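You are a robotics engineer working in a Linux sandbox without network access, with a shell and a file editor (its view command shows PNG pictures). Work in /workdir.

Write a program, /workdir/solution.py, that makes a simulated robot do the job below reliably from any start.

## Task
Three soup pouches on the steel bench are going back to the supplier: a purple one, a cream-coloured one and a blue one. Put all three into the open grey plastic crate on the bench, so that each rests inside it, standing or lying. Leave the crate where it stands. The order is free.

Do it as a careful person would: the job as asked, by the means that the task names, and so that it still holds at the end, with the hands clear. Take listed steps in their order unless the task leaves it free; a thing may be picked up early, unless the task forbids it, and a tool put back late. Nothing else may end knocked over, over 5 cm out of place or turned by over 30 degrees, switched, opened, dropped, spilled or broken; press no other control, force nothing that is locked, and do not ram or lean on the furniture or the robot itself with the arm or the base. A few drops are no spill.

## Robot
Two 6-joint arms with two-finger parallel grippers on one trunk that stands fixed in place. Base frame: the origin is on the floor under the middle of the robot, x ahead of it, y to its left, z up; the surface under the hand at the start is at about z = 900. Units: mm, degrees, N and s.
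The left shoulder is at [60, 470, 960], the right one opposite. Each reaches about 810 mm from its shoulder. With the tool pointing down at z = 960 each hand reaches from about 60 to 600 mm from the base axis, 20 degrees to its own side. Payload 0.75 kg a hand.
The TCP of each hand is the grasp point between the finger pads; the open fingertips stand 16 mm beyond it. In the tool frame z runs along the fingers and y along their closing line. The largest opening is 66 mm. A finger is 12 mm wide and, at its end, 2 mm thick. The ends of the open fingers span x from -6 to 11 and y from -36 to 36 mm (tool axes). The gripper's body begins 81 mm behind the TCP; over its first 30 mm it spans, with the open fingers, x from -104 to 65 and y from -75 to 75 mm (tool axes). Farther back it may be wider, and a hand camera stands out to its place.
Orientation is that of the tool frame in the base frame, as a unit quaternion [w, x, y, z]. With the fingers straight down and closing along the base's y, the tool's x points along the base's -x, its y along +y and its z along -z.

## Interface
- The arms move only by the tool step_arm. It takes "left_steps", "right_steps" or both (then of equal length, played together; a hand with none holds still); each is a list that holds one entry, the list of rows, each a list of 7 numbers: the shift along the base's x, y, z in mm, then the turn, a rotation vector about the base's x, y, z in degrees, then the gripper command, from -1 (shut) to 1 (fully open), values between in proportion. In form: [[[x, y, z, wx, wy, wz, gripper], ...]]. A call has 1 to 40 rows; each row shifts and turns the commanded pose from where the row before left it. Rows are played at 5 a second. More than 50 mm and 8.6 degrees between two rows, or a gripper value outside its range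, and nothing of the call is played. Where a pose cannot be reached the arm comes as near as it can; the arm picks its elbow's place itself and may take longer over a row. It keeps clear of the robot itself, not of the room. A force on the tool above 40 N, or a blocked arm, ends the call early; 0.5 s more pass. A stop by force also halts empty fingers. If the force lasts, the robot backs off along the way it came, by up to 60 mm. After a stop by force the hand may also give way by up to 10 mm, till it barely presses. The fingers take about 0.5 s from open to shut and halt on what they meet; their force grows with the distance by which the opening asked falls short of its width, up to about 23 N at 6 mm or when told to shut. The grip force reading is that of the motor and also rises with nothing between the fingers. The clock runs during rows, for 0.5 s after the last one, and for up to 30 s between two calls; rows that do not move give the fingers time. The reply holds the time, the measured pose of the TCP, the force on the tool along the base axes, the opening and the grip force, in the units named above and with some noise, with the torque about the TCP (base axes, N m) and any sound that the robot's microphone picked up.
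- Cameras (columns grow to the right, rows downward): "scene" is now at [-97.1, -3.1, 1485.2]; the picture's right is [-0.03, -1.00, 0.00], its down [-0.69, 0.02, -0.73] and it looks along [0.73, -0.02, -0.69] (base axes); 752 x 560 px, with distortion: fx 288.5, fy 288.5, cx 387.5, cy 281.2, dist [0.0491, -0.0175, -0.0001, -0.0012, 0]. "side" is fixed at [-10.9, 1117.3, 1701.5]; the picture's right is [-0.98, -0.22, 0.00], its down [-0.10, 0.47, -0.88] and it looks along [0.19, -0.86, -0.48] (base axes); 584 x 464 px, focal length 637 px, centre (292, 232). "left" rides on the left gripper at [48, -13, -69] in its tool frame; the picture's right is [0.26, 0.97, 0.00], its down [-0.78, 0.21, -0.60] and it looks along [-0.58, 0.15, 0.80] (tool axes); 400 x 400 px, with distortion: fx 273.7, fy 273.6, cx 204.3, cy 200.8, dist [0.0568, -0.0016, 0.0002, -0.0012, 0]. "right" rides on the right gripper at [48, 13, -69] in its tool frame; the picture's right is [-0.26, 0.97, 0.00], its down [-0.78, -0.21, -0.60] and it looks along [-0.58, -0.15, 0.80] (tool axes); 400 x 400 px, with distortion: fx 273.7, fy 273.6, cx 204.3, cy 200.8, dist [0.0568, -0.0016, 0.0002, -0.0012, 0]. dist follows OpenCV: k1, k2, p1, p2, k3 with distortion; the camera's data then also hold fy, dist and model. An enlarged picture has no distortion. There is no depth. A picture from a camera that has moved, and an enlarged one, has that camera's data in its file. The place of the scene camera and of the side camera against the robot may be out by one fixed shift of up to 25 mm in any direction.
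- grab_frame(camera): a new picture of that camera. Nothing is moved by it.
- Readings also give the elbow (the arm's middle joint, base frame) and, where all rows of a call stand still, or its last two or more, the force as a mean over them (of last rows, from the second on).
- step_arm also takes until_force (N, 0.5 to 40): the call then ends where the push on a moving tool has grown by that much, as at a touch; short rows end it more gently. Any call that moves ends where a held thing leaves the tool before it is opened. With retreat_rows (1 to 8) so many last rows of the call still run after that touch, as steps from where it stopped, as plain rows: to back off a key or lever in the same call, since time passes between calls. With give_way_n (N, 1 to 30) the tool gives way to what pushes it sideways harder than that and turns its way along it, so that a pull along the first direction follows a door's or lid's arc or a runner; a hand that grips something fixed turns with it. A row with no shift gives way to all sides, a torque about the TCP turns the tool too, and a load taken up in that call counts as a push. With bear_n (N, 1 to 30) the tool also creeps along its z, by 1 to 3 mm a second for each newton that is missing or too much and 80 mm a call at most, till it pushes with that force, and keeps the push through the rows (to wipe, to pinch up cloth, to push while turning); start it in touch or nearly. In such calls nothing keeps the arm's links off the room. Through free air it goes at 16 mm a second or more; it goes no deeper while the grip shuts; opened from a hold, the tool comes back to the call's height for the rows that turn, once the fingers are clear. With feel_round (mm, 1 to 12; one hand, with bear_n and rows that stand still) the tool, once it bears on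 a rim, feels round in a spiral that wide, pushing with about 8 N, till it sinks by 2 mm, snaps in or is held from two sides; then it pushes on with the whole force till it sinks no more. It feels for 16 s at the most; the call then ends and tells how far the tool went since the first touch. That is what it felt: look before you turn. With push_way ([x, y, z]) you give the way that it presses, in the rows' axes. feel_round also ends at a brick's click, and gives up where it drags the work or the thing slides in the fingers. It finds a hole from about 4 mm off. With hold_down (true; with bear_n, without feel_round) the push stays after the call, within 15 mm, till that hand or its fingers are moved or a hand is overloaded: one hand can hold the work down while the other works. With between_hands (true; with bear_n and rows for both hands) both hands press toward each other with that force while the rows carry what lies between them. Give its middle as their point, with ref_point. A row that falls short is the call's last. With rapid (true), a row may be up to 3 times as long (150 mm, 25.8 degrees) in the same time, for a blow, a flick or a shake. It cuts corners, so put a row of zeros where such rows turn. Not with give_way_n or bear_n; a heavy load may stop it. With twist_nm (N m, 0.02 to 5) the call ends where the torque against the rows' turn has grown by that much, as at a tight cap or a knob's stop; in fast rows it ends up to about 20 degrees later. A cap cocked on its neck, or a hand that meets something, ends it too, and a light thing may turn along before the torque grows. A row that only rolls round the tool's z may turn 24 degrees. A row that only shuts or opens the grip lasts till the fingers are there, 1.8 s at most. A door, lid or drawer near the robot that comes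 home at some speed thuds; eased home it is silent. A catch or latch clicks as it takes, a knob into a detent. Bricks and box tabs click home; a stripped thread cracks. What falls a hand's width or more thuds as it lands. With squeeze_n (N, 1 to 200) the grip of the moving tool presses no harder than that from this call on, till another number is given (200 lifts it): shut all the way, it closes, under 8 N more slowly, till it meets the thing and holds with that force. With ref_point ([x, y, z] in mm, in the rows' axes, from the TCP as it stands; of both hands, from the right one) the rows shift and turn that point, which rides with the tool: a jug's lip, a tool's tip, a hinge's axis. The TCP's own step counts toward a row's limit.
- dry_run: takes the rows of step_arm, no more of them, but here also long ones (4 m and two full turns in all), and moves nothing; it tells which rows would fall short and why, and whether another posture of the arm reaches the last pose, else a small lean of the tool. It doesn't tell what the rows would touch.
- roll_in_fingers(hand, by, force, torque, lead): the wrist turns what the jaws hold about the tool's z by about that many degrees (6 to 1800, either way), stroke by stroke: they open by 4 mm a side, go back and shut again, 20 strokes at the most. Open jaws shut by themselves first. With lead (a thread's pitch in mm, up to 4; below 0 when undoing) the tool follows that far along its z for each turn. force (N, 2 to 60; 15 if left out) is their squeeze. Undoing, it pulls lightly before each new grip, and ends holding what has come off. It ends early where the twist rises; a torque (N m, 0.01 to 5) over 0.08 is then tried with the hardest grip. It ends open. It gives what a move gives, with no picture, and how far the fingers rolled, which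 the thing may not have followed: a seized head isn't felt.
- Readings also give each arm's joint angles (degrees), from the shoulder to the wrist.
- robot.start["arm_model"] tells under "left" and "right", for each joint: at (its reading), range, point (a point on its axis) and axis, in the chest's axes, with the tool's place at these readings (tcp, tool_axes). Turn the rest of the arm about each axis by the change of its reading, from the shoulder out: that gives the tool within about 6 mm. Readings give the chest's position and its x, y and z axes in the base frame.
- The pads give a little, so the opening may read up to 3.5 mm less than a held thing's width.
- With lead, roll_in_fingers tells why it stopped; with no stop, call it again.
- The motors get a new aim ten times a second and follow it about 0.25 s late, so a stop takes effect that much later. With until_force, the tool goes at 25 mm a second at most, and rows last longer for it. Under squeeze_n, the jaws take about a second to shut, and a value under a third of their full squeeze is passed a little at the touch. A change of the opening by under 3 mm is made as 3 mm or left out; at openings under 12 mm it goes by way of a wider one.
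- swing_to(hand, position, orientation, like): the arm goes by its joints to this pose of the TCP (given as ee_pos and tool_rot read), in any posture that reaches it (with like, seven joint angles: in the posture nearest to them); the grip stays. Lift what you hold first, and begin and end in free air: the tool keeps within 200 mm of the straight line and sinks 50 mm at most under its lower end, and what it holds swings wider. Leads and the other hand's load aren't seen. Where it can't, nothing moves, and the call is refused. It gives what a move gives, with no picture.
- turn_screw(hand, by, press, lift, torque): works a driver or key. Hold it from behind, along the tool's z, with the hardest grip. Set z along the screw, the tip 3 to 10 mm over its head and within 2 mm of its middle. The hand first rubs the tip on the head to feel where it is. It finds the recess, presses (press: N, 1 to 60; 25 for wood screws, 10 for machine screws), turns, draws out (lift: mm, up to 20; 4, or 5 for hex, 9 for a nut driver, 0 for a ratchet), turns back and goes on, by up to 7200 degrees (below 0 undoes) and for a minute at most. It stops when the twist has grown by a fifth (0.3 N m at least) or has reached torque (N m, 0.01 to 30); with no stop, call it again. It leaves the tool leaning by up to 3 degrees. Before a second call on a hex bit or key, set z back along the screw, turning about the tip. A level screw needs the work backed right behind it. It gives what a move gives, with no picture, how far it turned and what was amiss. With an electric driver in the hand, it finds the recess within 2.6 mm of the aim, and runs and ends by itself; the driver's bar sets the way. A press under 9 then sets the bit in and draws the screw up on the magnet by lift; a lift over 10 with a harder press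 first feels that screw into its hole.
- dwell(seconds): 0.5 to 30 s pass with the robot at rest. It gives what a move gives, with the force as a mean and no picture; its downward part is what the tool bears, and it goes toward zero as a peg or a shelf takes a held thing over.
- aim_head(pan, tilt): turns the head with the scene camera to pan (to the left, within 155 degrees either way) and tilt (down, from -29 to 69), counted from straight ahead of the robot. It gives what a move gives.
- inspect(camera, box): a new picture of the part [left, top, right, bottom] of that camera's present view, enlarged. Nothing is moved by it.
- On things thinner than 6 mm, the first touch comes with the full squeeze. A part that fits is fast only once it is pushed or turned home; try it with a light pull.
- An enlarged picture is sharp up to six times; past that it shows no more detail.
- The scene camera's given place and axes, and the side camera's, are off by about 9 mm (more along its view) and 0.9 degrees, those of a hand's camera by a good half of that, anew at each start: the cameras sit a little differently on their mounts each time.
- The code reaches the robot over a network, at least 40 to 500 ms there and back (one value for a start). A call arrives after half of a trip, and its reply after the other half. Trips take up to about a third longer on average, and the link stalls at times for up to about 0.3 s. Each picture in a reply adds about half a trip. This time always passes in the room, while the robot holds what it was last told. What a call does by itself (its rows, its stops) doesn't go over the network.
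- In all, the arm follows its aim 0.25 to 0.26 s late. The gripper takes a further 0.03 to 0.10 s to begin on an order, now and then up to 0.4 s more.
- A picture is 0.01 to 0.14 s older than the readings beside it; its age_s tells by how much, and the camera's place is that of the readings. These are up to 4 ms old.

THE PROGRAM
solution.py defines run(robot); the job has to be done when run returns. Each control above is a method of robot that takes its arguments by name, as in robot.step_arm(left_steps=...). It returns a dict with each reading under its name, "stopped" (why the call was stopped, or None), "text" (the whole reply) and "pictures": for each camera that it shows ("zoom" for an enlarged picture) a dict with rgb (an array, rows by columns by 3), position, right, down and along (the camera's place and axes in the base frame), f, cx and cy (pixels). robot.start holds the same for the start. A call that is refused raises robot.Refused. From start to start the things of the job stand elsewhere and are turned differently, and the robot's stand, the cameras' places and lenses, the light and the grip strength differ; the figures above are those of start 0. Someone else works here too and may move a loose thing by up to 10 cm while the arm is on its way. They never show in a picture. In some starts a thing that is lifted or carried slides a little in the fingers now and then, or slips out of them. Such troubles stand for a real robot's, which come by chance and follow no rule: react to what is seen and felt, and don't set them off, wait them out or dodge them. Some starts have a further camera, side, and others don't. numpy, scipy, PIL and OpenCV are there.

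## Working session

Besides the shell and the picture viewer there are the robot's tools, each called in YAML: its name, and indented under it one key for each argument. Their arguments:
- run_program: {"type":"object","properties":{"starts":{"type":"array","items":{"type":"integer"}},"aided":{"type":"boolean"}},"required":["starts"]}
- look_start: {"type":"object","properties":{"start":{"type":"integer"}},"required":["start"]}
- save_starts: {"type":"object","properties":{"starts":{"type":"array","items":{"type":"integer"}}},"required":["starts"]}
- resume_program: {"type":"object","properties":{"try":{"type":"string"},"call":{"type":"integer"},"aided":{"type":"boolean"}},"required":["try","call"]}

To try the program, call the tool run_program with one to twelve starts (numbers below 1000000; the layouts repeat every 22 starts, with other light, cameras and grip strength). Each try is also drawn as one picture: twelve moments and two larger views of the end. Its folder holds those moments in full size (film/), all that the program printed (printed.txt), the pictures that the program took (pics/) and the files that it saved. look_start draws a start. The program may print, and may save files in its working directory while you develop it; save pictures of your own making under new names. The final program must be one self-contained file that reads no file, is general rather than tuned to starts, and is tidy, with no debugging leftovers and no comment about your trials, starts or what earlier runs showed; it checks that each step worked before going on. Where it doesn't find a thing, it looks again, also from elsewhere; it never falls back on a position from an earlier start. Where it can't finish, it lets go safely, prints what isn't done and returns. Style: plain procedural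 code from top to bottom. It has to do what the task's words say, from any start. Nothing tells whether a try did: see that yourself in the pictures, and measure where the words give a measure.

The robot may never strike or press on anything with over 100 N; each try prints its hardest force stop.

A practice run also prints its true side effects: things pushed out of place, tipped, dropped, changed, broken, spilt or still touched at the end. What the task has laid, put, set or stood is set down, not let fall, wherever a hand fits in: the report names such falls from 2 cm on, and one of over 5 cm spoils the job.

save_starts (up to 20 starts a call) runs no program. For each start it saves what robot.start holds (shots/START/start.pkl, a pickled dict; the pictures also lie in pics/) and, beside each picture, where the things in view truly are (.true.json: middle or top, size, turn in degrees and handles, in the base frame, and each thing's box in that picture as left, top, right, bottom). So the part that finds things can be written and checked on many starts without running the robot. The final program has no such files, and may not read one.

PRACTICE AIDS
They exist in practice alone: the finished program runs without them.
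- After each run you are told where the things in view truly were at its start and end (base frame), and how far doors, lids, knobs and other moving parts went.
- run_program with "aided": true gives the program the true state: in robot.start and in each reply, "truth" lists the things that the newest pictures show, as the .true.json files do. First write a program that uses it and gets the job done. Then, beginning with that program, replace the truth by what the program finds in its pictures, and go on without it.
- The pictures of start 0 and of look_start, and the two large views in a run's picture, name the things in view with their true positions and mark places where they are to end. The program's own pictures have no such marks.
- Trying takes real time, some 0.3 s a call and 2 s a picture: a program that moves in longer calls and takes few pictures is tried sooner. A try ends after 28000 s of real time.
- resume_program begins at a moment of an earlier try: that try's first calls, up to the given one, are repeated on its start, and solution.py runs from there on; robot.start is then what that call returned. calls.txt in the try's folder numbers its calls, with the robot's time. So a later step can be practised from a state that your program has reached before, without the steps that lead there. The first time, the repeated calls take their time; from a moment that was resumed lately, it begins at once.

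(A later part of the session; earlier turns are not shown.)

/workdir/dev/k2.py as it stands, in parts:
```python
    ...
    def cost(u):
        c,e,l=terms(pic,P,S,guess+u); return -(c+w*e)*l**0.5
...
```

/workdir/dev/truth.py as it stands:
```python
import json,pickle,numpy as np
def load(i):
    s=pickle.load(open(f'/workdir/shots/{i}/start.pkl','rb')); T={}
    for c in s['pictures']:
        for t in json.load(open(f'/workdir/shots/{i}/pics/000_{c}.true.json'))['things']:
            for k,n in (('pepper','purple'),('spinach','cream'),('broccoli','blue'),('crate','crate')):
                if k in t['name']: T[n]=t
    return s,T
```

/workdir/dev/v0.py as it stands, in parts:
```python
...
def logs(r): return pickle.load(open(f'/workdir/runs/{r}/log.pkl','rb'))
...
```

View /workdir/dev/m0.png

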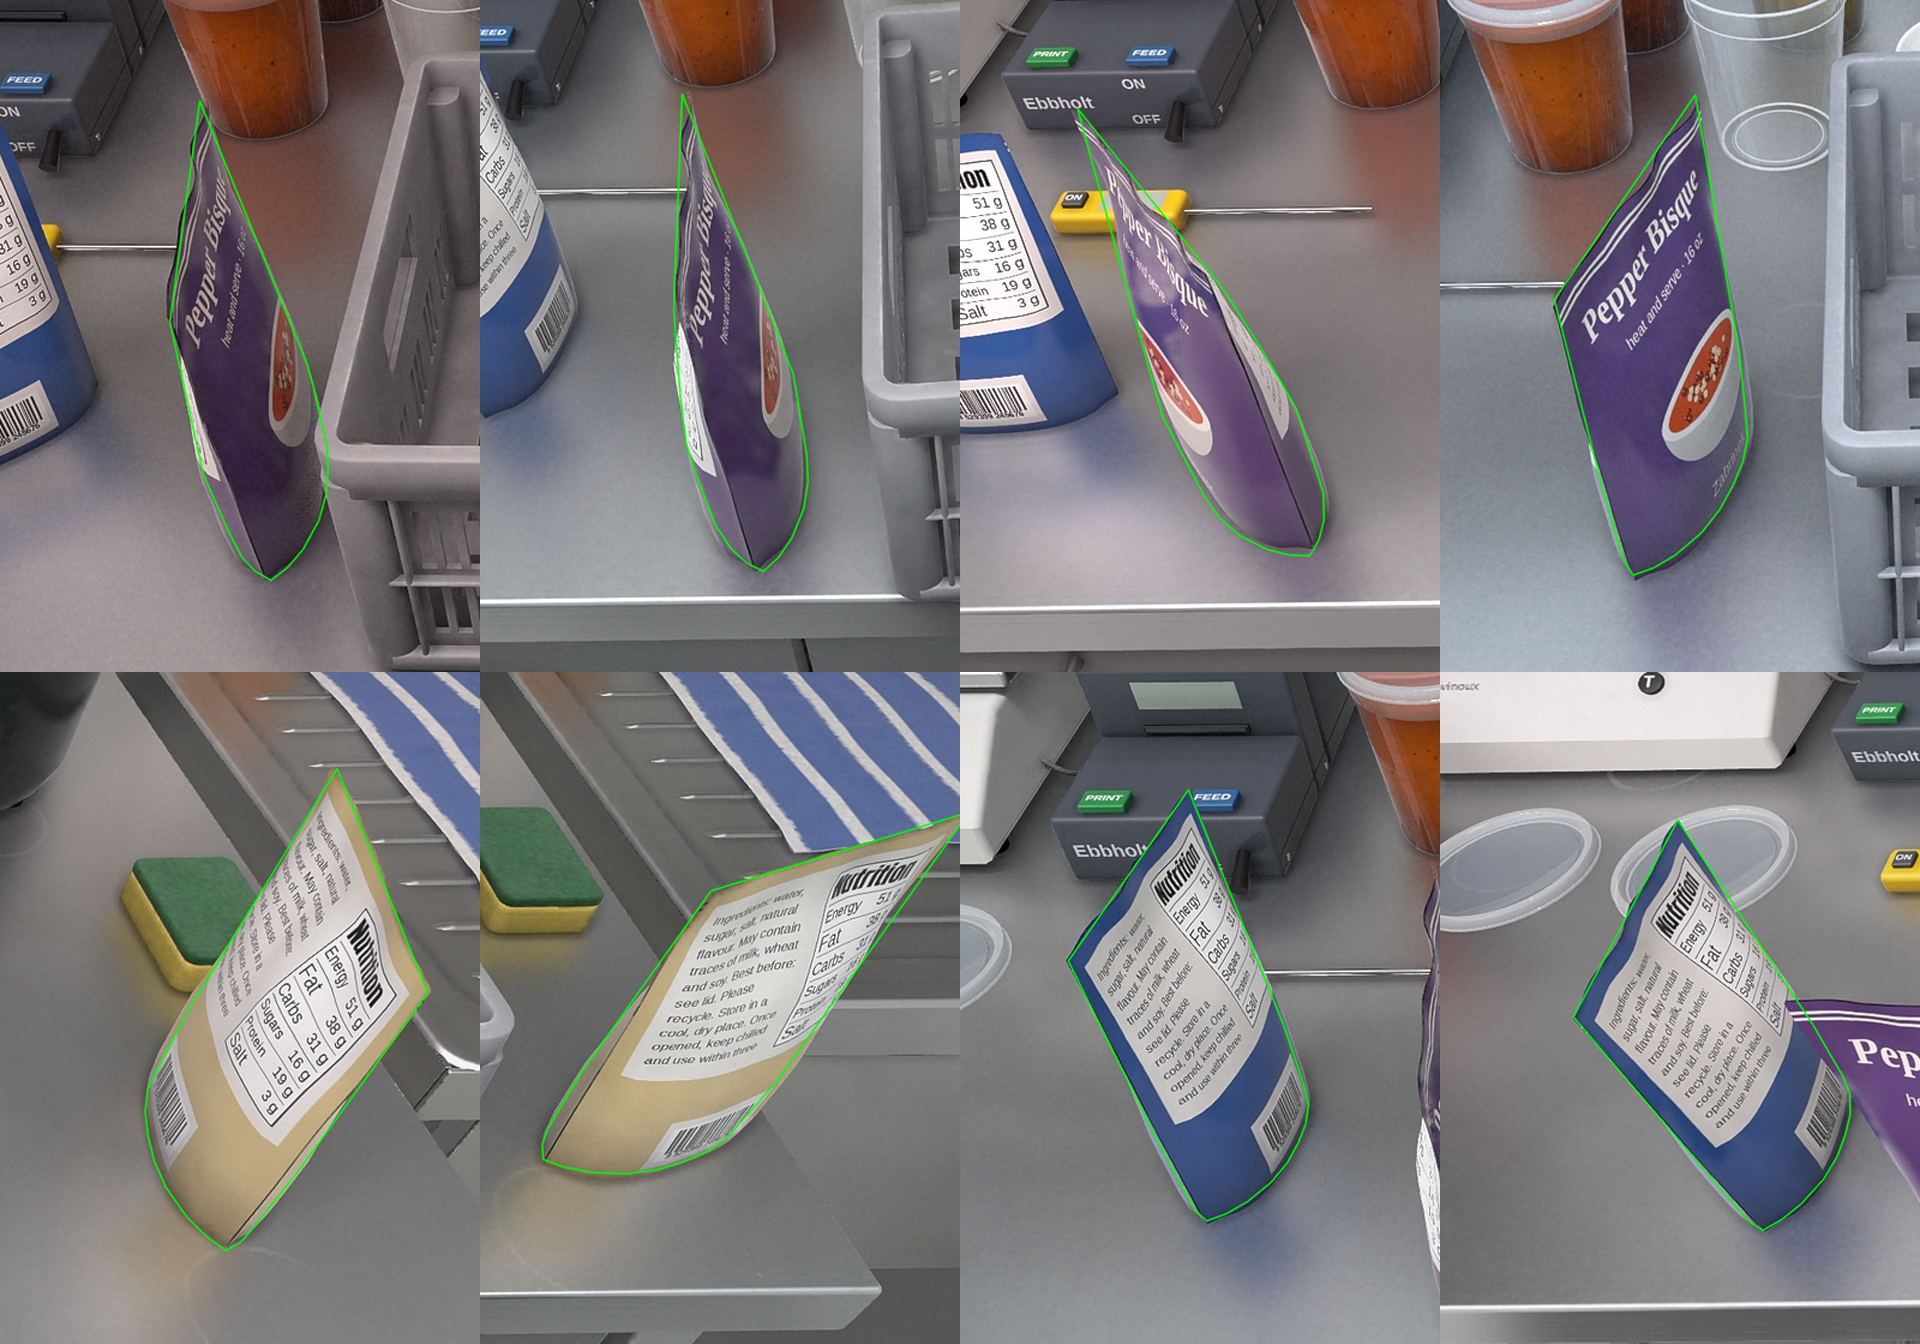

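```bash
cd /workdir && for r in 007_start0 007_start1 007_start3; do echo $r; grep -v -E "look|pre |down  |ajar|open|up  " runs/$r/printed.txt | sed -E 's/told \([^)]*\)//' ; done; python3 - <<'E'
import sys; sys.path.insert(0,'dev')
from v0 import *
from truth import load
for r in R:
    i=int(r.split('start')[1]); s,T=load(i); L=logs(r)
    print(r,[(n,np.subtract(L[0]['truth'][n]['centre'],T[n]['centre'])[:2].tolist()) for n in T], np.subtract(L[-1]['truth']['crate']['centre'],T['crate']['centre']))
E
```

```text
007_start0
blue
    shut     t19 (323 420 1046 6 20)  w 15.2 | ahead -6 aside 1 down 53 dyaw 0 tilt 1 900.0 F 6
    lift     t28 (320 421 1081 6 19)  w 6.7 | ahead -7 aside 1 down 84 dyaw -0 tilt 1 903.0 F 17
    way0     t34 (344 260 1206 -68 35)  w 6.2 | ahead 1 aside -2 down 83 dyaw -1 tilt 5 1025.0 F 23
    way1     t38 (347 100 1280 -72 46)  w 6.2 | ahead -2 aside 1 down 85 dyaw -1 tilt 6 1096.0 F 31
    way2     t41 (296 -66 1241 -65 56)  w 6.2 | ahead 1 aside 7 down 87 dyaw -1 tilt 6 1054.0 F 31
    over     t42 (294 -66 1243 -65 56)  w 6.2 | ahead 2 aside 8 down 87 dyaw -1 tilt 6 1057.0 F 31
    low      t46 (283 -98 1097 -65 47)  w 6.2 | ahead -12 aside 8 down 86 dyaw 0 tilt 4 913.0 F 7
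      steps 4.8/912/8 0.3/912/14
    touch    t48 (281 -100 1092 -65 48)  w 6.2 | ahead -7 aside 9 down 87 dyaw 0 tilt 0 912.0 F 21
purple
    shut     t80 (240 231 1062 -95 20)  w 12.7 | ahead -4 aside 0 down 62 dyaw -0 tilt 1 900.0 F 12
    lift     t87 (240 231 1096 -95 20)  w 12.7 | ahead -5 aside -0 down 61 dyaw -0 tilt 1 934.0 F 19
    way0     t93 (308 154 1274 -29 44)  w 12.7 | ahead 3 aside 12 down 71 dyaw 0 tilt 4 1098.0 F 26
    way1     t96 (339 12 1272 -30 59)  w 10.1 | ahead 8 aside 14 down 82 dyaw 1 tilt 2 1087.0 F 21
    way2     t98 (342 -17 1256 -30 62)  w 10.1 | ahead 10 aside 15 down 82 dyaw 1 tilt 3 1070.0 F 25
    over     t100 (343 -16 1250 -30 61)  w 10.1 | ahead 8 aside 16 down 83 dyaw 1 tilt 2 1065.0 F 12
    low      t105 (341 -16 1105 -30 47)  w 10.1 | ahead -10 aside 14 down 80 dyaw 2 tilt 12 911.0 F 12
      steps 5.9/911/5 7.0/912/9 0.2/912/10
    touch    t108 (342 -15 1092 -30 48)  w 9.9 | ahead 4 aside 13 down 80 dyaw 2 tilt 0 912.0 F 18
cream
    shut     t137 (370 -430 1065 -14 19)  w 10.8 | ahead -5 aside 1 down 65 dyaw 0 tilt 0 900.0 F 12
    lift     t141 (368 -431 1094 -14 19)  w 10.8 | ahead -4 aside 1 down 65 dyaw 1 tilt 0 928.0 F 18
    way0     t146 (410 -280 1277 3 37)  w 8.5 | ahead -1 aside 3 down 74 dyaw 0 tilt 2 1100.0 F 31
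    way1     t148 (429 -179 1277 20 45)  w 8.5 | ahead 3 aside 4 down 74 dyaw 0 tilt 5 1096.0 F 14
    way2     t150 (443 -120 1261 29 49)  w 8.5 | ahead 4 aside 4 down 74 dyaw 1 tilt 5 1080.0 F 8
    over     t153 (439 -121 1260 30 48)  w 7.4 | ahead -3 aside 4 down 78 dyaw 0 tilt 0 1081.0 F 26
    low      t157 (442 -115 1100 30 42)  w 5.8 | ahead -6 aside 5 down 85 dyaw 0 tilt 3 911.0 F 17
      steps 3.2/912/8 -0.1/912/11
    touch    t159 (441 -116 1097 30 44)  w 5.5 | ahead -2 aside 4 down 85 dyaw 0 tilt 0 912.0 F 22
007_start1
blue
    shut     t22 (453 318 1052 -7 19)  w 12.6 | ahead -7 aside 4 down 59 dyaw -1 tilt 0 900.0 F 10
    lift     t31 (452 319 1074 -7 19)  w 12.6 | ahead -6 aside 3 down 59 dyaw -1 tilt 0 921.0 F 15
    way0     t35 (432 244 1291 -28 42)  w 12.4 | ahead 6 aside 3 down 64 dyaw -3 tilt 11 1123.0 F 28
    way1     t38 (394 97 1296 -45 52)  w 12.4 | ahead 9 aside 4 down 66 dyaw -3 tilt 13 1124.0 F 26
    way2     t42 (364 -46 1242 -67 59)  w 12.3 | ahead 9 aside 4 down 66 dyaw -3 tilt 13 1070.0 F 28
    over     t45 (361 -48 1241 -68 59)  w 12.3 | ahead 9 aside 4 down 66 dyaw -2 tilt 13 1069.0 F 7
    low      t50 (364 -93 1092 -67 47)  w 12.3 | ahead -6 aside 5 down 66 dyaw -3 tilt 0 932.0 F 21
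      steps 9.3/923/3 9.9/913/3 1.4/912/11
    touch    t53 (364 -95 1072 -68 47)  w 12.2 | ahead -6 aside 6 down 67 dyaw -2 tilt 0 912.0 F 22
purple
    shut     t84 (357 168 1066 9 20)  w 12.2 | ahead -5 aside 9 down 65 dyaw -4 tilt 1 900.0 F 10
    lift     t91 (358 167 1094 9 20)  w 6.4 | ahead -6 aside 9 down 89 dyaw -4 tilt 1 904.0 F 23
    way0     t95 (397 154 1264 -5 48)  w 6.2 | ahead 9 aside 8 down 96 dyaw -4 tilt 8 1057.0 F 24
    way1     t98 (421 72 1286 -25 60)  w 6.1 | ahead 13 aside 8 down 99 dyaw -3 tilt 9 1076.0 F 19
    way2     t102 (460 -46 1249 -59 74)  w 6.1 | ahead 14 aside 6 down 98 dyaw -3 tilt 9 1039.0 F 28
    over     t103 (460 -44 1261 -59 74)  w 6.1 | ahead 14 aside 6 down 99 dyaw -3 tilt 9 1050.0 F 32
    low      t108 (461 -41 1118 -58 48)  w 6.0 | ahead -19 aside 6 down 96 dyaw -4 tilt 9 911.0 F 26
      steps 8.9/912/10 -0.1/912/16
    touch    t110 (463 -42 1109 -58 49)  w 5.9 | ahead -7 aside 5 down 97 dyaw -4 tilt 0 912.0 F 25
cream
    shut     t143 (374 -490 1064 -70 20)  w 9.9 | ahead -5 aside 1 down 64 dyaw 0 tilt 0 900.0 F 9
    lift     t147 (373 -490 1093 -70 20)  w 9.9 | ahead -6 aside 1 down 63 dyaw 0 tilt 0 930.0 F 16
    way0     t153 (413 -364 1276 -6 35)  w 9.8 | ahead 6 aside -2 down 66 dyaw -1 tilt 12 1095.0 F 20
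    way1     t156 (422 -272 1281 6 41)  w 9.2 | ahead 4 aside -3 down 69 dyaw -1 tilt 9 1101.0 F 26
    way2     t158 (428 -211 1265 14 45)  w 9.2 | ahead 8 aside -2 down 69 dyaw -0 tilt 12 1081.0 F 5
    over     t161 (429 -215 1260 14 44)  w 9.2 | ahead 7 aside -3 down 69 dyaw -0 tilt 11 1077.0 F 19
    low      t164 (430 -209 1101 14 38)  w 9.2 | ahead 0 aside -2 down 70 dyaw 1 tilt 5 925.0 F 18
      steps 8.5/917/2 6.2/910/3 2.5/911/5
    touch    t168 (430 -210 1084 14 39)  w 9.2 | ahead -3 aside -1 down 70 dyaw 1 tilt 3 911.0 F 18
007_start3
purple
    shut     t25 (413 301 1064 39 20)  w 12.0 | ahead -7 aside -2 down 64 dyaw -1 tilt 0 900.0 F 10
    lift     t33 (412 302 1093 39 20)  w 12.2 | ahead -6 aside -2 down 64 dyaw -0 tilt 0 929.0 F 22
    way0     t40 (369 96 1273 -19 51)  w 12.0 | ahead 5 aside -1 down 69 dyaw -0 tilt 8 1094.0 F 8
    way1     t45 (356 -49 1267 -59 65)  w 12.0 | ahead 9 aside -4 down 75 dyaw -1 tilt 9 1081.0 F 29
    way2     t47 (350 -89 1250 -72 69)  w 12.0 | ahead 10 aside -5 down 78 dyaw -1 tilt 9 1061.0 F 30
    over     t48 (352 -86 1259 -72 69)  w 12.0 | ahead 10 aside -4 down 77 dyaw -1 tilt 9 1071.0 F 30
    low      t53 (352 -113 1105 -72 47)  w 12.0 | ahead -12 aside -3 down 75 dyaw -0 tilt 7 921.0 F 16
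      steps 8.9/912/5 7.7/912/12 0.0/912/13
    touch    t57 (351 -116 1088 -72 48)  w 11.6 | ahead -5 aside -2 down 76 dyaw -1 tilt 0 912.0 F 26
blue
    shut     t94 (467 449 1048 -86 21)  w 14.8 | ahead -6 aside -2 down 55 dyaw 0 tilt 1 900.0 F 12
    lift     t100 (465 450 1078 -86 20)  w 14.6 | ahead -5 aside -2 down 55 dyaw 0 tilt 1 929.0 F 21
    way0     t108 (437 116 1258 -56 54)  w 13.6 | ahead 8 aside 1 down 65 dyaw 0 tilt 8 1092.0 F 27
    way1     t111 (430 -22 1253 -48 65)  w 13.4 | ahead 10 aside -1 down 63 dyaw 0 tilt 8 1088.0 F 32
    way2     t112 (426 -54 1241 -46 68)  w 13.4 | ahead 10 aside -1 down 63 dyaw 0 tilt 7 1077.0 F 17
    over     t115 (425 -53 1238 -47 67)  w 13.2 | ahead 9 aside -0 down 63 dyaw 1 tilt 6 1075.0 F 6
    low      t120 (423 -52 1093 -47 47)  w 13.2 | ahead -12 aside 1 down 62 dyaw 1 tilt 14 924.0 F 27
      steps 8.2/916/4 6.8/909/7 0.0/909/14
    touch    t124 (425 -54 1078 -47 48)  w 13.2 | ahead -12 aside -0 down 62 dyaw 1 tilt 14 909.0 F 23
cream
    shut     t160 (414 -442 1067 79 21)  w 11.0 | ahead -7 aside 1 down 67 dyaw -4 tilt 0 900.0 F 8
    lift     t164 (414 -443 1094 79 21)  w 11.0 | ahead -7 aside 1 down 67 dyaw -5 tilt 0 927.0 F 19
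    way0     t169 (481 -320 1272 46 44)  w 10.8 | ahead 3 aside 2 down 72 dyaw -4 tilt 6 1092.0 F 19
    way1     t172 (515 -194 1279 53 59)  w 10.6 | ahead 6 aside 2 down 74 dyaw -4 tilt 6 1097.0 F 3
    way2     t175 (543 -80 1252 62 71)  w 9.6 | ahead 9 aside 3 down 78 dyaw -3 tilt 7 1064.0 F 24
    over     t176 (541 -78 1258 61 72)  w 9.6 | ahead 10 aside 3 down 79 dyaw -2 tilt 7 1069.0 F 30
    low      t182 (540 -81 1107 62 47)  w 9.6 | ahead -13 aside 2 down 78 dyaw -4 tilt 8 918.0 F 28
      steps 9.5/910/3 6.2/912/10 0.2/912/12
    touch    t186 (540 -79 1091 62 48)  w 9.2 | ahead -4 aside 2 down 79 dyaw -4 tilt 1 912.0 F 22
006_start4 [('purple', [0.0, 0.0]), ('crate', [0.0, 0.0]), ('cream', [0.0, 0.0]), ('blue', [0.0, 0.0])] [0. 0. 0.]
006_start10 [('purple', [0.0, 0.0]), ('crate', [0.0, 0.0]), ('cream', [0.0, 0.0]), ('blue', [0.0, 0.0])] [0. 0. 0.]
007_start0 [('purple', [0.0, 0.0]), ('crate', [0.0, 0.0]), ('cream', [0.0, 0.0]), ('blue', [0.0, 0.0])] [0. 0. 0.]
007_start1 [('purple', [0.0, 0.0]), ('crate', [0.0, 0.0]), ('cream', [0.0, 0.0]), ('blue', [0.0, 0.0])] [0. 0. 0.]
007_start3 [('purple', [0.0, 0.0]), ('crate', [0.0, 0.0]), ('cream', [0.0, 0.0]), ('blue', [0.0, 0.0])] [0. 0. 0.]
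007_start26 [('purple', [0.0, 0.0]), ('crate', [0.0, 0.0]), ('cream', [0.0, 0.0]), ('blue', [0.0, 0.0])] [ 3. -1.  0.]
```

```bash
cd /workdir && cp dev/p1_head.py dev/old_p1.py && cp dev/p3_motion.py dev/old_p3.py && cat > dev/p1_head.py <<'E'
"""Stands the three soup pouches in the crate, one by one.

The scene camera finds the crate and the pouches, and a hand's camera sights each pouch from close by.
A pouch is pinched below the middle of its top seam. It hangs upright from the fingertips while the
tool leans in the pouch's plane, which gives the arm the reach to get over the crate's rim.

Lengths are in mm and angles in radians, all in the base frame.
A hand's pose is [x, y, z, heading, lean]: the place of the fingertips, the compass direction that
the tool leans toward, and its angle from straight down.
A pouch's place is [x, y, z, yaw, pitch, roll], taken at the middle of its foot.
The crate's place is [x, y, yaw].
"""
import cv2
import numpy as np
from scipy.optimize import differential_evolution
from scipy.spatial.transform import Rotation

DEG = np.pi / 180
BENCH = 900.0
POUCH_SIZE = {"purple": (160.0, 200.0), "cream": (160.0, 200.0), "blue": (130.0, 186.0)}  # length, height
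POUCH_COLOUR = {"purple": (1.35, 1, 1.68), "cream": (1.105, 1, 0.77), "blue": (0.64, 1, 1.65)}  # R : G : B
POUCH_THICKNESS = 58.0
POUCH_TAPER = 0.27  # thickness gained for each mm below the top seam
CRATE_OUTER = np.array([200.0, 150.0])  # half sizes at the rim
CRATE_INNER = np.array([190.0, 140.0])
CRATE_POST = 20.0  # in each inner corner
CRATE_FLOOR = BENCH + 12
CRATE_RIM = BENCH + 170

TIP = 14.0  # the fingers touch a pouch this far beyond the TCP
GRIP_DEPTH = 42.0  # below the pouch's top edge
GRIP_AHEAD = 4.0  # beyond its middle, as the near corners of leaning fingertips touch first
PICK_LEAN = 20 * DEG
SET_LEAN = 48 * DEG
RIM_MARGIN = 28.0
STRETCH_LEFT = 32.0  # an arm that is straighter reads its own friction as a large force
SAG = 12.0  # how far a loaded arm may hang below its command
OPEN, SHUT = 1.0, -1.0
HEAD_TILT = 45


# ---------------------------------------------------------------- geometry

def wrap(angle, period=2 * np.pi):
    return (angle + period / 2) % period - period / 2


def direction(heading):
    return np.stack([np.cos(heading), np.sin(heading)], -1)


def flat_axes(yaw):
    """Rows: the directions ahead and to the left."""
    return np.array([direction(yaw), direction(yaw + np.pi / 2)])


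def in_crate_axes(crate, points):
    return (points[..., :2] - crate[:2]) @ flat_axes(crate[2]).T


def over_crate(crate, points):
    return (abs(in_crate_axes(crate, points)) < CRATE_INNER).all(-1)


def placed(points, places):
    """The points of a thing's own frame, once for each of its places [x, y, z, yaw, pitch, roll]."""
    axes = Rotation.from_euler("ZYX", places[:, 3:]).as_matrix()
    return points @ axes.transpose(0, 2, 1) + places[:, None, :3]


def search(cost, bounds, rounds):
    """The least of a cost that takes many candidates at once, one to a row."""
    found = differential_evolution(lambda v: cost(np.atleast_2d(v.T)), bounds, popsize=10, maxiter=rounds, tol=1e-4,
                                   vectorized=True, updating="deferred", polish=False, seed=0)
    return found.x


def refine(score, span, rounds):
    """The change within +-span that scores best, and that score."""
    span = np.maximum(span, 1e-9)
    change = search(lambda v: -score(v), list(zip(-span, span)), rounds)
    return change, score(change[None])[0]

E
cat > dev/p2_vision.py <<'E'

# ---------------------------------------------------------------- cameras

def camera_axes(picture):
    return np.array([picture["right"], picture["down"], picture["along"]])


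def project(picture, points):
    x, y, depth = np.moveaxis((points - picture["position"]) @ camera_axes(picture).T, -1, 0)
    x, y = x / np.maximum(depth, 10), y / np.maximum(depth, 10)
    k1, k2, p1, p2, k3 = picture.get("dist", np.zeros(5))
    r2 = np.minimum(x * x + y * y, 3)
    radial = 1 + r2 * (k1 + r2 * (k2 + r2 * k3))
    u = x * radial + 2 * p1 * x * y + p2 * (r2 + 2 * x * x)
    v = y * radial + 2 * p2 * x * y + p1 * (r2 + 2 * y * y)
    return np.stack([picture["cx"] + picture["f"] * u, picture["cy"] + picture.get("fy", picture["f"]) * v], -1)


def pixels_per_mm(picture, point):
    return picture["f"] / max((point - picture["position"]) @ picture["along"], 50)


def sample(image, pixels):
    return cv2.remap(image, pixels.astype(np.float32), None, cv2.INTER_LINEAR, borderMode=cv2.BORDER_REPLICATE)


def top_view(picture, image, height, yaw, cell):
    """The image as seen from above on a level plane over the bench, and the place of each of its cells."""
    steps = np.arange(-720, 720, cell, dtype=float)
    grid = np.stack(np.meshgrid(steps, steps), -1) @ flat_axes(yaw) + [420, 0]
    return sample(image, project(picture, np.insert(grid, 2, height, axis=-1))), grid


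def corrected(picture, mount):
    """A picture of the scene camera with the error of its mount taken out."""
    right, down, along = mount["turn"] @ camera_axes(picture)
    return {**picture, "position": picture["position"] + mount["shift"], "right": right, "down": down, "along": along}


def scene_picture(robot, world):
    world["picture"] = corrected(robot.grab_frame(camera="scene")["pictures"]["scene"], world["mount"])
    return world["picture"]


def close_up(robot, world, point, radius):
    """An enlarged picture of what lies round the point, as the head now stands."""
    view = world["picture"]
    size = np.array(view["rgb"].shape[1::-1])
    half = np.minimum(radius * pixels_per_mm(view, point) * size / size[1], size / 2)
    middle = np.clip(project(view, point), half, size - half)
    box = [int(edge) for edge in (*(middle - half), *(middle + half))]
    return corrected(robot.inspect(camera="scene", box=box)["pictures"]["zoom"], world["mount"])


# ---------------------------------------------------------------- finding the crate

def brightness(picture):
    return np.log(picture["rgb"].mean(2, dtype=np.float32) + 20)


def rim_guesses(picture, scales):
    """Likely [x, y, yaw, scale] of the crate's bright rim, as seen on the plane where it ought to be."""
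    cell, image, found = 3, brightness(picture), []
    for yaw in np.arange(0, 180, 2) * DEG:
        view, grid = top_view(picture, image, CRATE_RIM, yaw, cell)
        bands = []
        for across, run in ((view, 85), (view.T, 115)):
            across = cv2.blur(across, (2, 7))
            ridge = np.tanh((2 * across - np.roll(across, 3, 1) - np.roll(across, -3, 1)) / 0.08)
            bands.append(cv2.blur(cv2.dilate(ridge, np.ones((1, 2))), (1, run)))
        for scale in scales:
            long, short = np.round((CRATE_OUTER + CRATE_INNER) / 2 * scale / cell).astype(int)
            sides = np.array([np.roll(bands[0], long, 1), np.roll(bands[0], -long, 1),
                              np.roll(bands[1].T, short, 0), np.roll(bands[1].T, -short, 0)])
            score = sides.mean(0) + sides.min(0)
            best = np.unravel_index(score.argmax(), score.shape)
            found.append([score[best], *grid[best], yaw, scale])
    found, guesses = np.array(sorted(found, reverse=True))[:, 1:], []
    while len(guesses) < 8:
        guesses.append(found[0])
        found = found[(abs(found - found[0]) > [8, 8, 3 * DEG, 0.02]).any(1)]
    return guesses


def square_edges(middle, half, height, shares):
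    """Pairs of points just outside and just inside the edges of a level rectangle."""
    return [[[*(middle + normal * (half + step) + normal[::-1] * half * share), height] for step in (2.5, -2.5)]
            for normal in np.array([[1, 0], [-1, 0], [0, 1], [0, -1]]) for share in shares]


def fit_crate(picture, guess, calibrate):
    """Fits the rim and the floor's holes from a guess [x, y, z, yaw]; gives the crate's place and a score up to 1.

    The place is that of the rim's middle. Its height and slant are left free only to calibrate the camera.
    """
    shares = np.linspace(-0.88, 0.88, 25)
    rim = square_edges(0, CRATE_OUTER, 0, shares) + square_edges(0, CRATE_INNER, 0, shares)
    holes = [pair for x in np.arange(-3.5, 4) * 42.8 for y in np.arange(-2, 3) * 47.7
             for pair in square_edges(np.array([x, y]), 12.8, CRATE_FLOOR - CRATE_RIM, [0])]
    holes, guess = np.array(holes), np.append(guess, [0, 0])
    eye = np.append(flat_axes(guess[3]) @ (picture["position"] - guess[:3])[:2], picture["position"][2] - guess[2])
    at_rim = holes[:, 0] + (eye - holes[:, 0]) * holes[:, 0, 2:] / (holes[:, 0, 2:] - eye[2])
    points = np.concatenate([rim, holes[(abs(at_rim[:, :2]) < CRATE_INNER - 4).all(1)]]).reshape(-1, 3)
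    image = cv2.GaussianBlur(brightness(picture), None, 0.6)
    ray = (guess[:3] - picture["position"]) / (guess[2] - picture["position"][2])

    def places(changes):
        return guess + changes + changes[:, 2:3] * [*ray[:2], 0, 0, 0, 0]

    def score(changes):
        values = sample(image, project(picture, placed(points, places(changes))))
        outer, inner, floor = np.split(np.tanh((values[:, ::2] - values[:, 1::2]) / 0.1), [100, 200], axis=1)
        return (abs(outer).mean(1) + inner.mean(1) + floor.sum(1) / (floor.shape[1] + 10)) / 3

    change, best = refine(score, [8, 8, 12 * calibrate, 2.5 * DEG, 2.2 * DEG * calibrate, 2.2 * DEG * calibrate], 70)
    return places(change[None])[0], best


def calibrate_scene_camera(picture):
    """The mount's error, from the crate's known size and from its standing level on the bench; None without a crate."""
    eye, fits = picture["position"], []
    for x, y, yaw, scale in rim_guesses(picture, np.arange(0.89, 1.11, 0.015)):
        fits.append(fit_crate(picture, [*(eye + ([x, y, CRATE_RIM] - eye) / scale), yaw], True))
    place, score = max(fits, key=lambda fit: fit[1])
    note("calibration", score=score)  # DEV
    if score < 0.7:
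        return None
    level = (Rotation.from_euler("Z", place[3]) * Rotation.from_euler("ZYX", place[3:]).inv()).as_matrix()
    middle, axes = eye + level @ (place[:3] - eye), camera_axes(picture)
    mount = {"turn": axes @ level.T @ np.linalg.inv(axes), "shift": np.array([0, 0, CRATE_RIM - middle[2]]), "sightings": 0}
    return {"mount": mount, "crate": np.array([*middle[:2], place[3]]), "pouches": {}}


def find_crate(picture, last):
    """The crate's place, tried first where it last stood; None if it isn't seen."""
    place, score = fit_crate(picture, np.insert(last, 2, CRATE_RIM), False)
    if score < 0.62:
        fits = [fit_crate(picture, np.insert(guess[:3], 2, CRATE_RIM), False) for guess in rim_guesses(picture, [1])]
        place, score = max([(place, score), *fits], key=lambda fit: fit[1])
    note("crate", score=score, crate=place)  # DEV
    return place[[0, 1, 3]] if score > 0.45 else None


# ---------------------------------------------------------------- finding a pouch

def pouch_shape(name):
    """Points on a pouch: lens-shaped at the foot, tapering to the top seam."""
    length, height = POUCH_SIZE[name]
    levels = [(0, 0.9, 1), (0.25, 0.92, 1.04), (0.45, 0.94, 0.89), (0.65, 0.97, 0.65), (1, 1, 0)]
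    return np.array([[x * long * length / 2, side * thick * POUCH_THICKNESS / 2 * (1 - abs(x) ** 2.4) ** 0.8, up * height]
                     for up, long, thick in levels for side in (-1, 1)
                     for x in (-1, -0.9, -0.75, -0.5, -0.25, 0, 0.25, 0.5, 0.75, 0.9, 1)])


def colour_likeness(picture, name):
    """From 0 to 1 for each pixel, with the colour cast of the mostly grey room taken out."""
    rgb = cv2.GaussianBlur(picture["rgb"].astype(np.float32), None, 0.7) + 12
    lit = (rgb[..., 1] >= min(70, np.median(rgb[..., 1]))) & (rgb.max(-1) <= max(255, np.median(rgb.max(-1))))
    rgb /= np.median((rgb / rgb[..., 1:2])[lit], 0)
    tint = rgb / rgb.mean(-1, keepdims=True) - 1
    wanted = np.array(POUCH_COLOUR[name]) / np.mean(POUCH_COLOUR[name]) - 1
    strength = tint @ wanted / (wanted @ wanted)
    stray = np.linalg.norm(tint - strength[..., None] * wanted, axis=-1)
    stray /= 0.02 + 0.2 * abs(strength) * np.linalg.norm(wanted)
    return np.float32(np.clip(np.minimum((strength - 0.1) / 0.4, (1.5 - strength) * 4), 0, 1) * np.exp(-stray ** 4 / 2))


def outline(pixels):
    """Evenly spaced points round the pixels' hull, the outward normals there, and the hull's length."""
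    corners = cv2.convexHull(pixels.astype(np.float32))[:, 0]
    sides = np.roll(corners, -1, 0) - corners
    lengths = np.hypot(*sides.T) + 1e-6
    ends = np.cumsum(lengths)
    marks = (np.arange(96) + 0.5) / 96 * ends[-1]
    side = np.searchsorted(ends, marks)
    along = sides[side] / lengths[side, None]
    return corners[side] + along * (marks - ends[side] + lengths[side])[:, None], along[:, ::-1] * [1, -1], ends[-1]


def outline_scorer(picture, name, near):
    """A function that tells how well the pouch's outline fits the picture's colours and edges at each of many places."""
    shape, scale = pouch_shape(name), pixels_per_mm(picture, near[:3] + [0, 0, 100])
    likeness = colour_likeness(picture, name)
    colours = [(cv2.GaussianBlur(likeness, None, blur * scale), 1.3 * blur * scale) for blur in (2, 6)]
    blur = max(0.8 * scale, 0.7)
    tones = cv2.GaussianBlur(np.log(picture["rgb"].astype(np.float32) + 20), None, blur)

    def score(places):
        points, normals, length = map(np.array, zip(*map(outline, project(picture, placed(shape, places)))))

        def step(image, way):
            return sample(image, points - way) - sample(image, points + way)

        colour = sum(step(image, reach * normals) for image, reach in colours) / 2
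        across = np.linalg.norm(step(tones, 1.6 * blur * normals), axis=-1)
        along = np.linalg.norm(step(tones, 1.6 * blur * normals[..., ::-1] * [1, -1]), axis=-1)
        edge = np.maximum(across - along, 0) / (across + 0.12)
        return (colour + edge).mean(1) * np.sqrt(length / scale / 600)

    return score


def resting(places, crate):
    """The places, brought down on the bench or the crate's floor."""
    lying = abs(places[:, 5]) > 45 * DEG
    places = places.copy()
    places[:, 2] = np.where(over_crate(crate, places), CRATE_FLOOR, BENCH) + lying * POUCH_THICKNESS / 2
    return places


def fit_resting_pouch(score, crate, guess, reach, turn):
    change, best = refine(lambda v: score(resting(guess + v, crate)), [reach, reach, 0, turn, 0, 0], 50)
    return resting(guess + change[None], crate)[0], best


def find_pouch(robot, world, name):
    """The place of the pouch, standing or lying, and its score; tried at the largest patches of its colour."""
    picture, crate = world["picture"], world["crate"]
    likeness = np.pad(colour_likeness(picture, name)[1:-1, 1:-1], 1)
    view, grid = top_view(picture, likeness, BENCH + 90, 0, 6)
    view = cv2.GaussianBlur(view * (abs(grid[..., 0] - 420) < 330), None, 6)
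    peaks = np.argwhere((view == cv2.dilate(view, np.ones((17, 17)))) & (view > 0.03))
    fits = []
    for peak in sorted(map(tuple, peaks), key=lambda peak: -view[peak])[:4]:
        guess = np.array([*grid[peak], BENCH, 0, 0, 0])
        score = outline_scorer(picture, name, guess)
        for yaw in (0, 60 * DEG, 120 * DEG):
            fits.append(fit_resting_pouch(score, crate, guess + [0, 0, 0, yaw, 0, 0], 90, 35 * DEG))
    if not fits:
        return None, 0
    place = max(fits, key=lambda fit: fit[1])[0]
    score = outline_scorer(close_up(robot, world, place[:3] + [0, 0, 100], 170), name, place)
    return fit_resting_pouch(score, crate, place, 25, 15 * DEG)

E
cat > dev/t_scene.py <<'E'
import sys; sys.path.insert(0,'dev')
import time,pickle
exec(open('dev/p1_head.py').read()+open('dev/p2_vision.py').read())
from truth import load
N={}
def note(tag,**k): N[tag]=k
def close_up(robot,world,p,r): return world['picture']
W={}
for i in range(int(sys.argv[1]),int(sys.argv[2])):
    s,T=load(i); pic=s['pictures']['scene']; t0=time.time(); w=calibrate_scene_camera(pic); t1=time.time()
    w['picture']=corrected(pic,w['mount']); ce=w['crate'][:2]-T['crate']['centre'][:2]
    c2=find_crate(w['picture'],w['crate'])
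    out='%2d cal %.2f/%.2f %s dz %.0f %.1fs'%(i,N['calibration']['score'],N['crate']['score'],np.round(ce),w['mount']['shift'][2],t1-t0)
    for n in POUCH_SIZE:
        p,sc=find_pouch(None,w,n); t=T[n]; w['pouches'][n]=p
        out+=' | %s %.2f'%(n[0],sc)+('' if p is None else ' %s %.0f'%(np.round(p[:2]-t['centre'][:2]-ce),wrap(p[3]/DEG-t['yaw'],180)))
    print(out,'%.1fs'%(time.time()-t1),flush=True); W[i]=w
pickle.dump(W,open(f'dev/W{sys.argv[1]}.pkl','wb'))
E
export OMP_NUM_THREADS=1; python3 dev/t_scene.py 0 20 > dev/o1.txt & python3 dev/t_scene.py 20 40 > dev/o2.txt; wait; cat dev/o1.txt dev/o2.txt
```

```text
 0 cal 0.89/0.89 [ 3. -6.] dz 22 5.6s | p 1.21 [4. 1.] -0 | c 0.91 [ 1. -2.] 1 | b 0.90 [4. 3.] -0 8.8s
 1 cal 0.87/0.87 [4. 1.] dz 15 5.5s | p 0.68 [-2.  3.] 1 | c 0.83 [ 5. -4.] 0 | b 0.91 [-4.  5.] 2 7.8s
 2 cal 0.90/0.90 [ 0. -4.] dz 19 5.1s | p 0.99 [5. 1.] 1 | c 1.11 [-2.  1.] -2 | b 1.05 [7. 3.] -2 8.3s
 3 cal 0.88/0.88 [ 4. -2.] dz 7 5.1s | p 0.63 [-6. -2.] -1 | c 0.95 [ 7. -4.] -4 | b 1.03 [-9. -6.] -0 8.5s
 4 cal 0.87/0.87 [6. 7.] dz 14 5.9s | p 0.96 [-8.  0.] 3 | c 0.91 [10. -6.] 2 | b 1.21 [-12.  -3.] 0 8.5s
 5 cal 0.86/0.86 [17. -6.] dz 22 4.7s | p 0.64 [-2. -3.] 1 | c 0.85 [ 5. -5.] -0 | b 0.64 [ 1. -1.] 4 8.7s
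 6 cal 0.87/0.87 [ 5. 14.] dz 17 5.9s | p 1.10 [-3.  2.] 1 | c 0.86 [-0. -1.] 0 | b 1.01 [-5.  0.] 2 9.0s
 7 cal 0.91/0.91 [18.  5.] dz 29 4.8s | p 1.13 [-4. -2.] 0 | c 1.13 [11. -8.] -2 | b 0.72 [-4.  1.] 3 8.1s
 8 cal 0.88/0.88 [-12.   6.] dz 7 5.2s | p 0.84 [6. 2.] -1 | c 1.02 [ 6. -3.] 2 | b 1.14 [6. 3.] 1 7.8s
 9 cal 0.90/0.90 [19. -5.] dz 16 5.0s | p 1.15 [3. 2.] -1 | c 0.80 [-6.  6.] -2 | b 1.07 [6. 2.] 1 7.9s
10 cal 0.88/0.88 [-4. -4.] dz 23 4.7s | p 0.69 [1. 5.] 1 | c 1.01 [ 3. -5.] 1 | b 1.00 [-3.  3.] 0 7.7s
11 cal 0.87/0.87 [7. 4.] dz 5 4.8s | p 1.01 [-0. -1.] 1 | c 1.00 [ 4. -2.] -2 | b 0.91 [-1.  0.] 1 8.2s
12 cal 0.90/0.90 [-7. -6.] dz 16 4.8s | p 1.05 [2. 3.] -1 | c 0.79 [-2. -2.] -0 | b 0.96 [4. 5.] 2 7.6s
13 cal 0.83/0.83 [-5.  3.] dz 18 4.6s | p 0.74 [1. 0.] 4 | c 0.79 [ 8. -6.] -0 | b 1.07 [-1. -1.] -1 8.3s
14 cal 0.91/0.91 [ 8. 12.] dz 33 5.2s | p 0.83 [1. 1.] 0 | c 0.72 [-8. 10.] -1 | b 1.09 [-3.  4.] 1 7.3s
15 cal 0.89/0.89 [ 1. -3.] dz 7 4.8s | p 1.03 [1. 1.] 2 | c 1.15 [ 3. -3.] -1 | b 0.91 [ 1. -2.] -2 8.0s
16 cal 0.92/0.92 [ -0. -12.] dz 25 4.8s | p 0.53 [ 1. -4.] -1 | c 0.68 [-10.   4.] -3 | b 0.69 [13.  1.] -4 8.3s
17 cal 0.90/0.90 [-15.  -7.] dz 4 4.9s | p 0.88 [6. 3.] 1 | c 0.74 [-13.   9.] -3 | b 0.69 [7. 5.] -3 8.5s
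18 cal 0.92/0.92 [-1. 10.] dz 5 6.7s | p 1.24 [-4. -2.] 2 | c 0.82 [ 7. -0.] -0 | b 0.60 [-22. -11.] 0 7.9s
19 cal 0.91/0.91 [ 1. -5.] dz 7 5.0s | p 0.96 [5. 1.] -1 | c 1.11 [-1. -0.] -1 | b 0.87 [7. 3.] 0 8.1s
20 cal 0.89/0.89 [-2.  1.] dz 20 5.0s | p 1.27 [ 0. -1.] 0 | c 1.04 [ 7. -7.] -2 | b 1.15 [0. 1.] 3 7.1s
21 cal 0.82/0.82 [ 6. 13.] dz 42 6.3s | p 1.03 [ 5. 10.] -2 | c 0.76 [  0. -10.] 2 | b 0.81 [ 8. 17.] -2 8.9s
22 cal 0.91/0.91 [ 5. -9.] dz 19 6.0s | p 1.25 [7. 3.] -1 | c 0.88 [-3.  1.] 0 | b 0.92 [10.  5.] -1 9.0s
23 cal 0.89/0.89 [ 9. -3.] dz 22 5.1s | p 0.69 [2. 4.] 2 | c 0.82 [ 0. -2.] -0 | b 0.94 [2. 5.] 1 7.9s
24 cal 0.88/0.88 [3. 9.] dz 20 6.2s | p 0.97 [1. 4.] 1 | c 1.08 [ 1. -1.] -2 | b 0.98 [-1.  3.] -2 7.7s
25 cal 0.89/0.89 [ 6. -9.] dz 15 4.9s | p 0.66 [1. 0.] -2 | c 1.02 [ 1. -2.] -4 | b 1.09 [ 2. -2.] 1 8.3s
26 cal 0.83/0.83 [12. -4.] dz 30 5.0s | p 0.97 [-1.  1.] 2 | c 0.91 [ 3. -5.] 1 | b 1.08 [-2.  2.] -2 6.7s
27 cal 0.90/0.90 [ 8. -7.] dz 15 6.2s | p 0.65 [2. 2.] -0 | c 0.85 [ 2. -4.] -1 | b 0.64 [ 1. -1.] 3 8.6s
28 cal 0.88/0.88 [-6.  1.] dz 7 4.2s | p 1.11 [-5. -0.] 1 | c 0.88 [ 2. -0.] -0 | b 1.04 [-6. -2.] 1 8.7s
29 cal 0.91/0.91 [ 2. -5.] dz 11 5.4s | p 1.10 [ 2. -1.] -1 | c 1.13 [ 4. -8.] -2 | b 0.75 [3. 0.] 1 6.8s
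30 cal 0.88/0.88 [-5. -3.] dz 11 4.9s | p 0.82 [5. 3.] 0 | c 1.03 [ 7. -2.] 2 | b 1.15 [4. 3.] 1 8.0s
31 cal 0.91/0.91 [-3. -1.] dz 11 4.8s | p 1.20 [-0.  2.] -0 | c 0.81 [-3.  5.] -1 | b 1.06 [-1.  3.] 3 8.3s
32 cal 0.89/0.89 [  6. -14.] dz 25 4.7s | p 0.73 [-1.  4.] 3 | c 0.95 [ 2. -5.] 1 | b 1.03 [-2.  5.] 1 7.6s
33 cal 0.87/0.87 [-21. -13.] dz 9 4.2s | p 0.98 [ 1. -1.] -0 | c 1.03 [ 2. -1.] -4 | b 0.85 [1. 0.] 1 6.2s
34 cal 0.88/0.88 [-2.  2.] dz 26 4.8s | p 1.05 [-1.  5.] 2 | c 0.83 [ 7. -3.] -0 | b 0.94 [-2.  4.] 3 7.3s
35 cal 0.87/0.87 [ 1. -5.] dz 22 4.8s | p 0.77 [6. 1.] 3 | c 0.84 [-0. -3.] -1 | b 1.13 [5. 2.] -2 8.2s
36 cal 0.91/0.91 [ 3. -5.] dz 17 4.7s | p 0.83 [5. 2.] -1 | c 0.67 [-21.  18.] -1 | b 1.10 [4. 4.] 0 8.6s
37 cal 0.89/0.89 [ 12. -13.] dz 11 5.3s | p 0.96 [5. 1.] 0 | c 1.13 [ 2. -5.] -3 | b 0.84 [ 5. -2.] -3 7.9s
38 cal 0.92/0.92 [ 8. 13.] dz 24 6.4s | p 0.49 [-51.  47.] 59 | c 0.73 [-10.   8.] -3 | b 0.74 [6. 4.] -2 8.8s
39 cal 0.85/0.85 [-3. -5.] dz 12 4.6s | p 0.86 [5. 4.] 2 | c 0.76 [-11.   8.] -1 | b 0.67 [6. 6.] -4 7.3s
```

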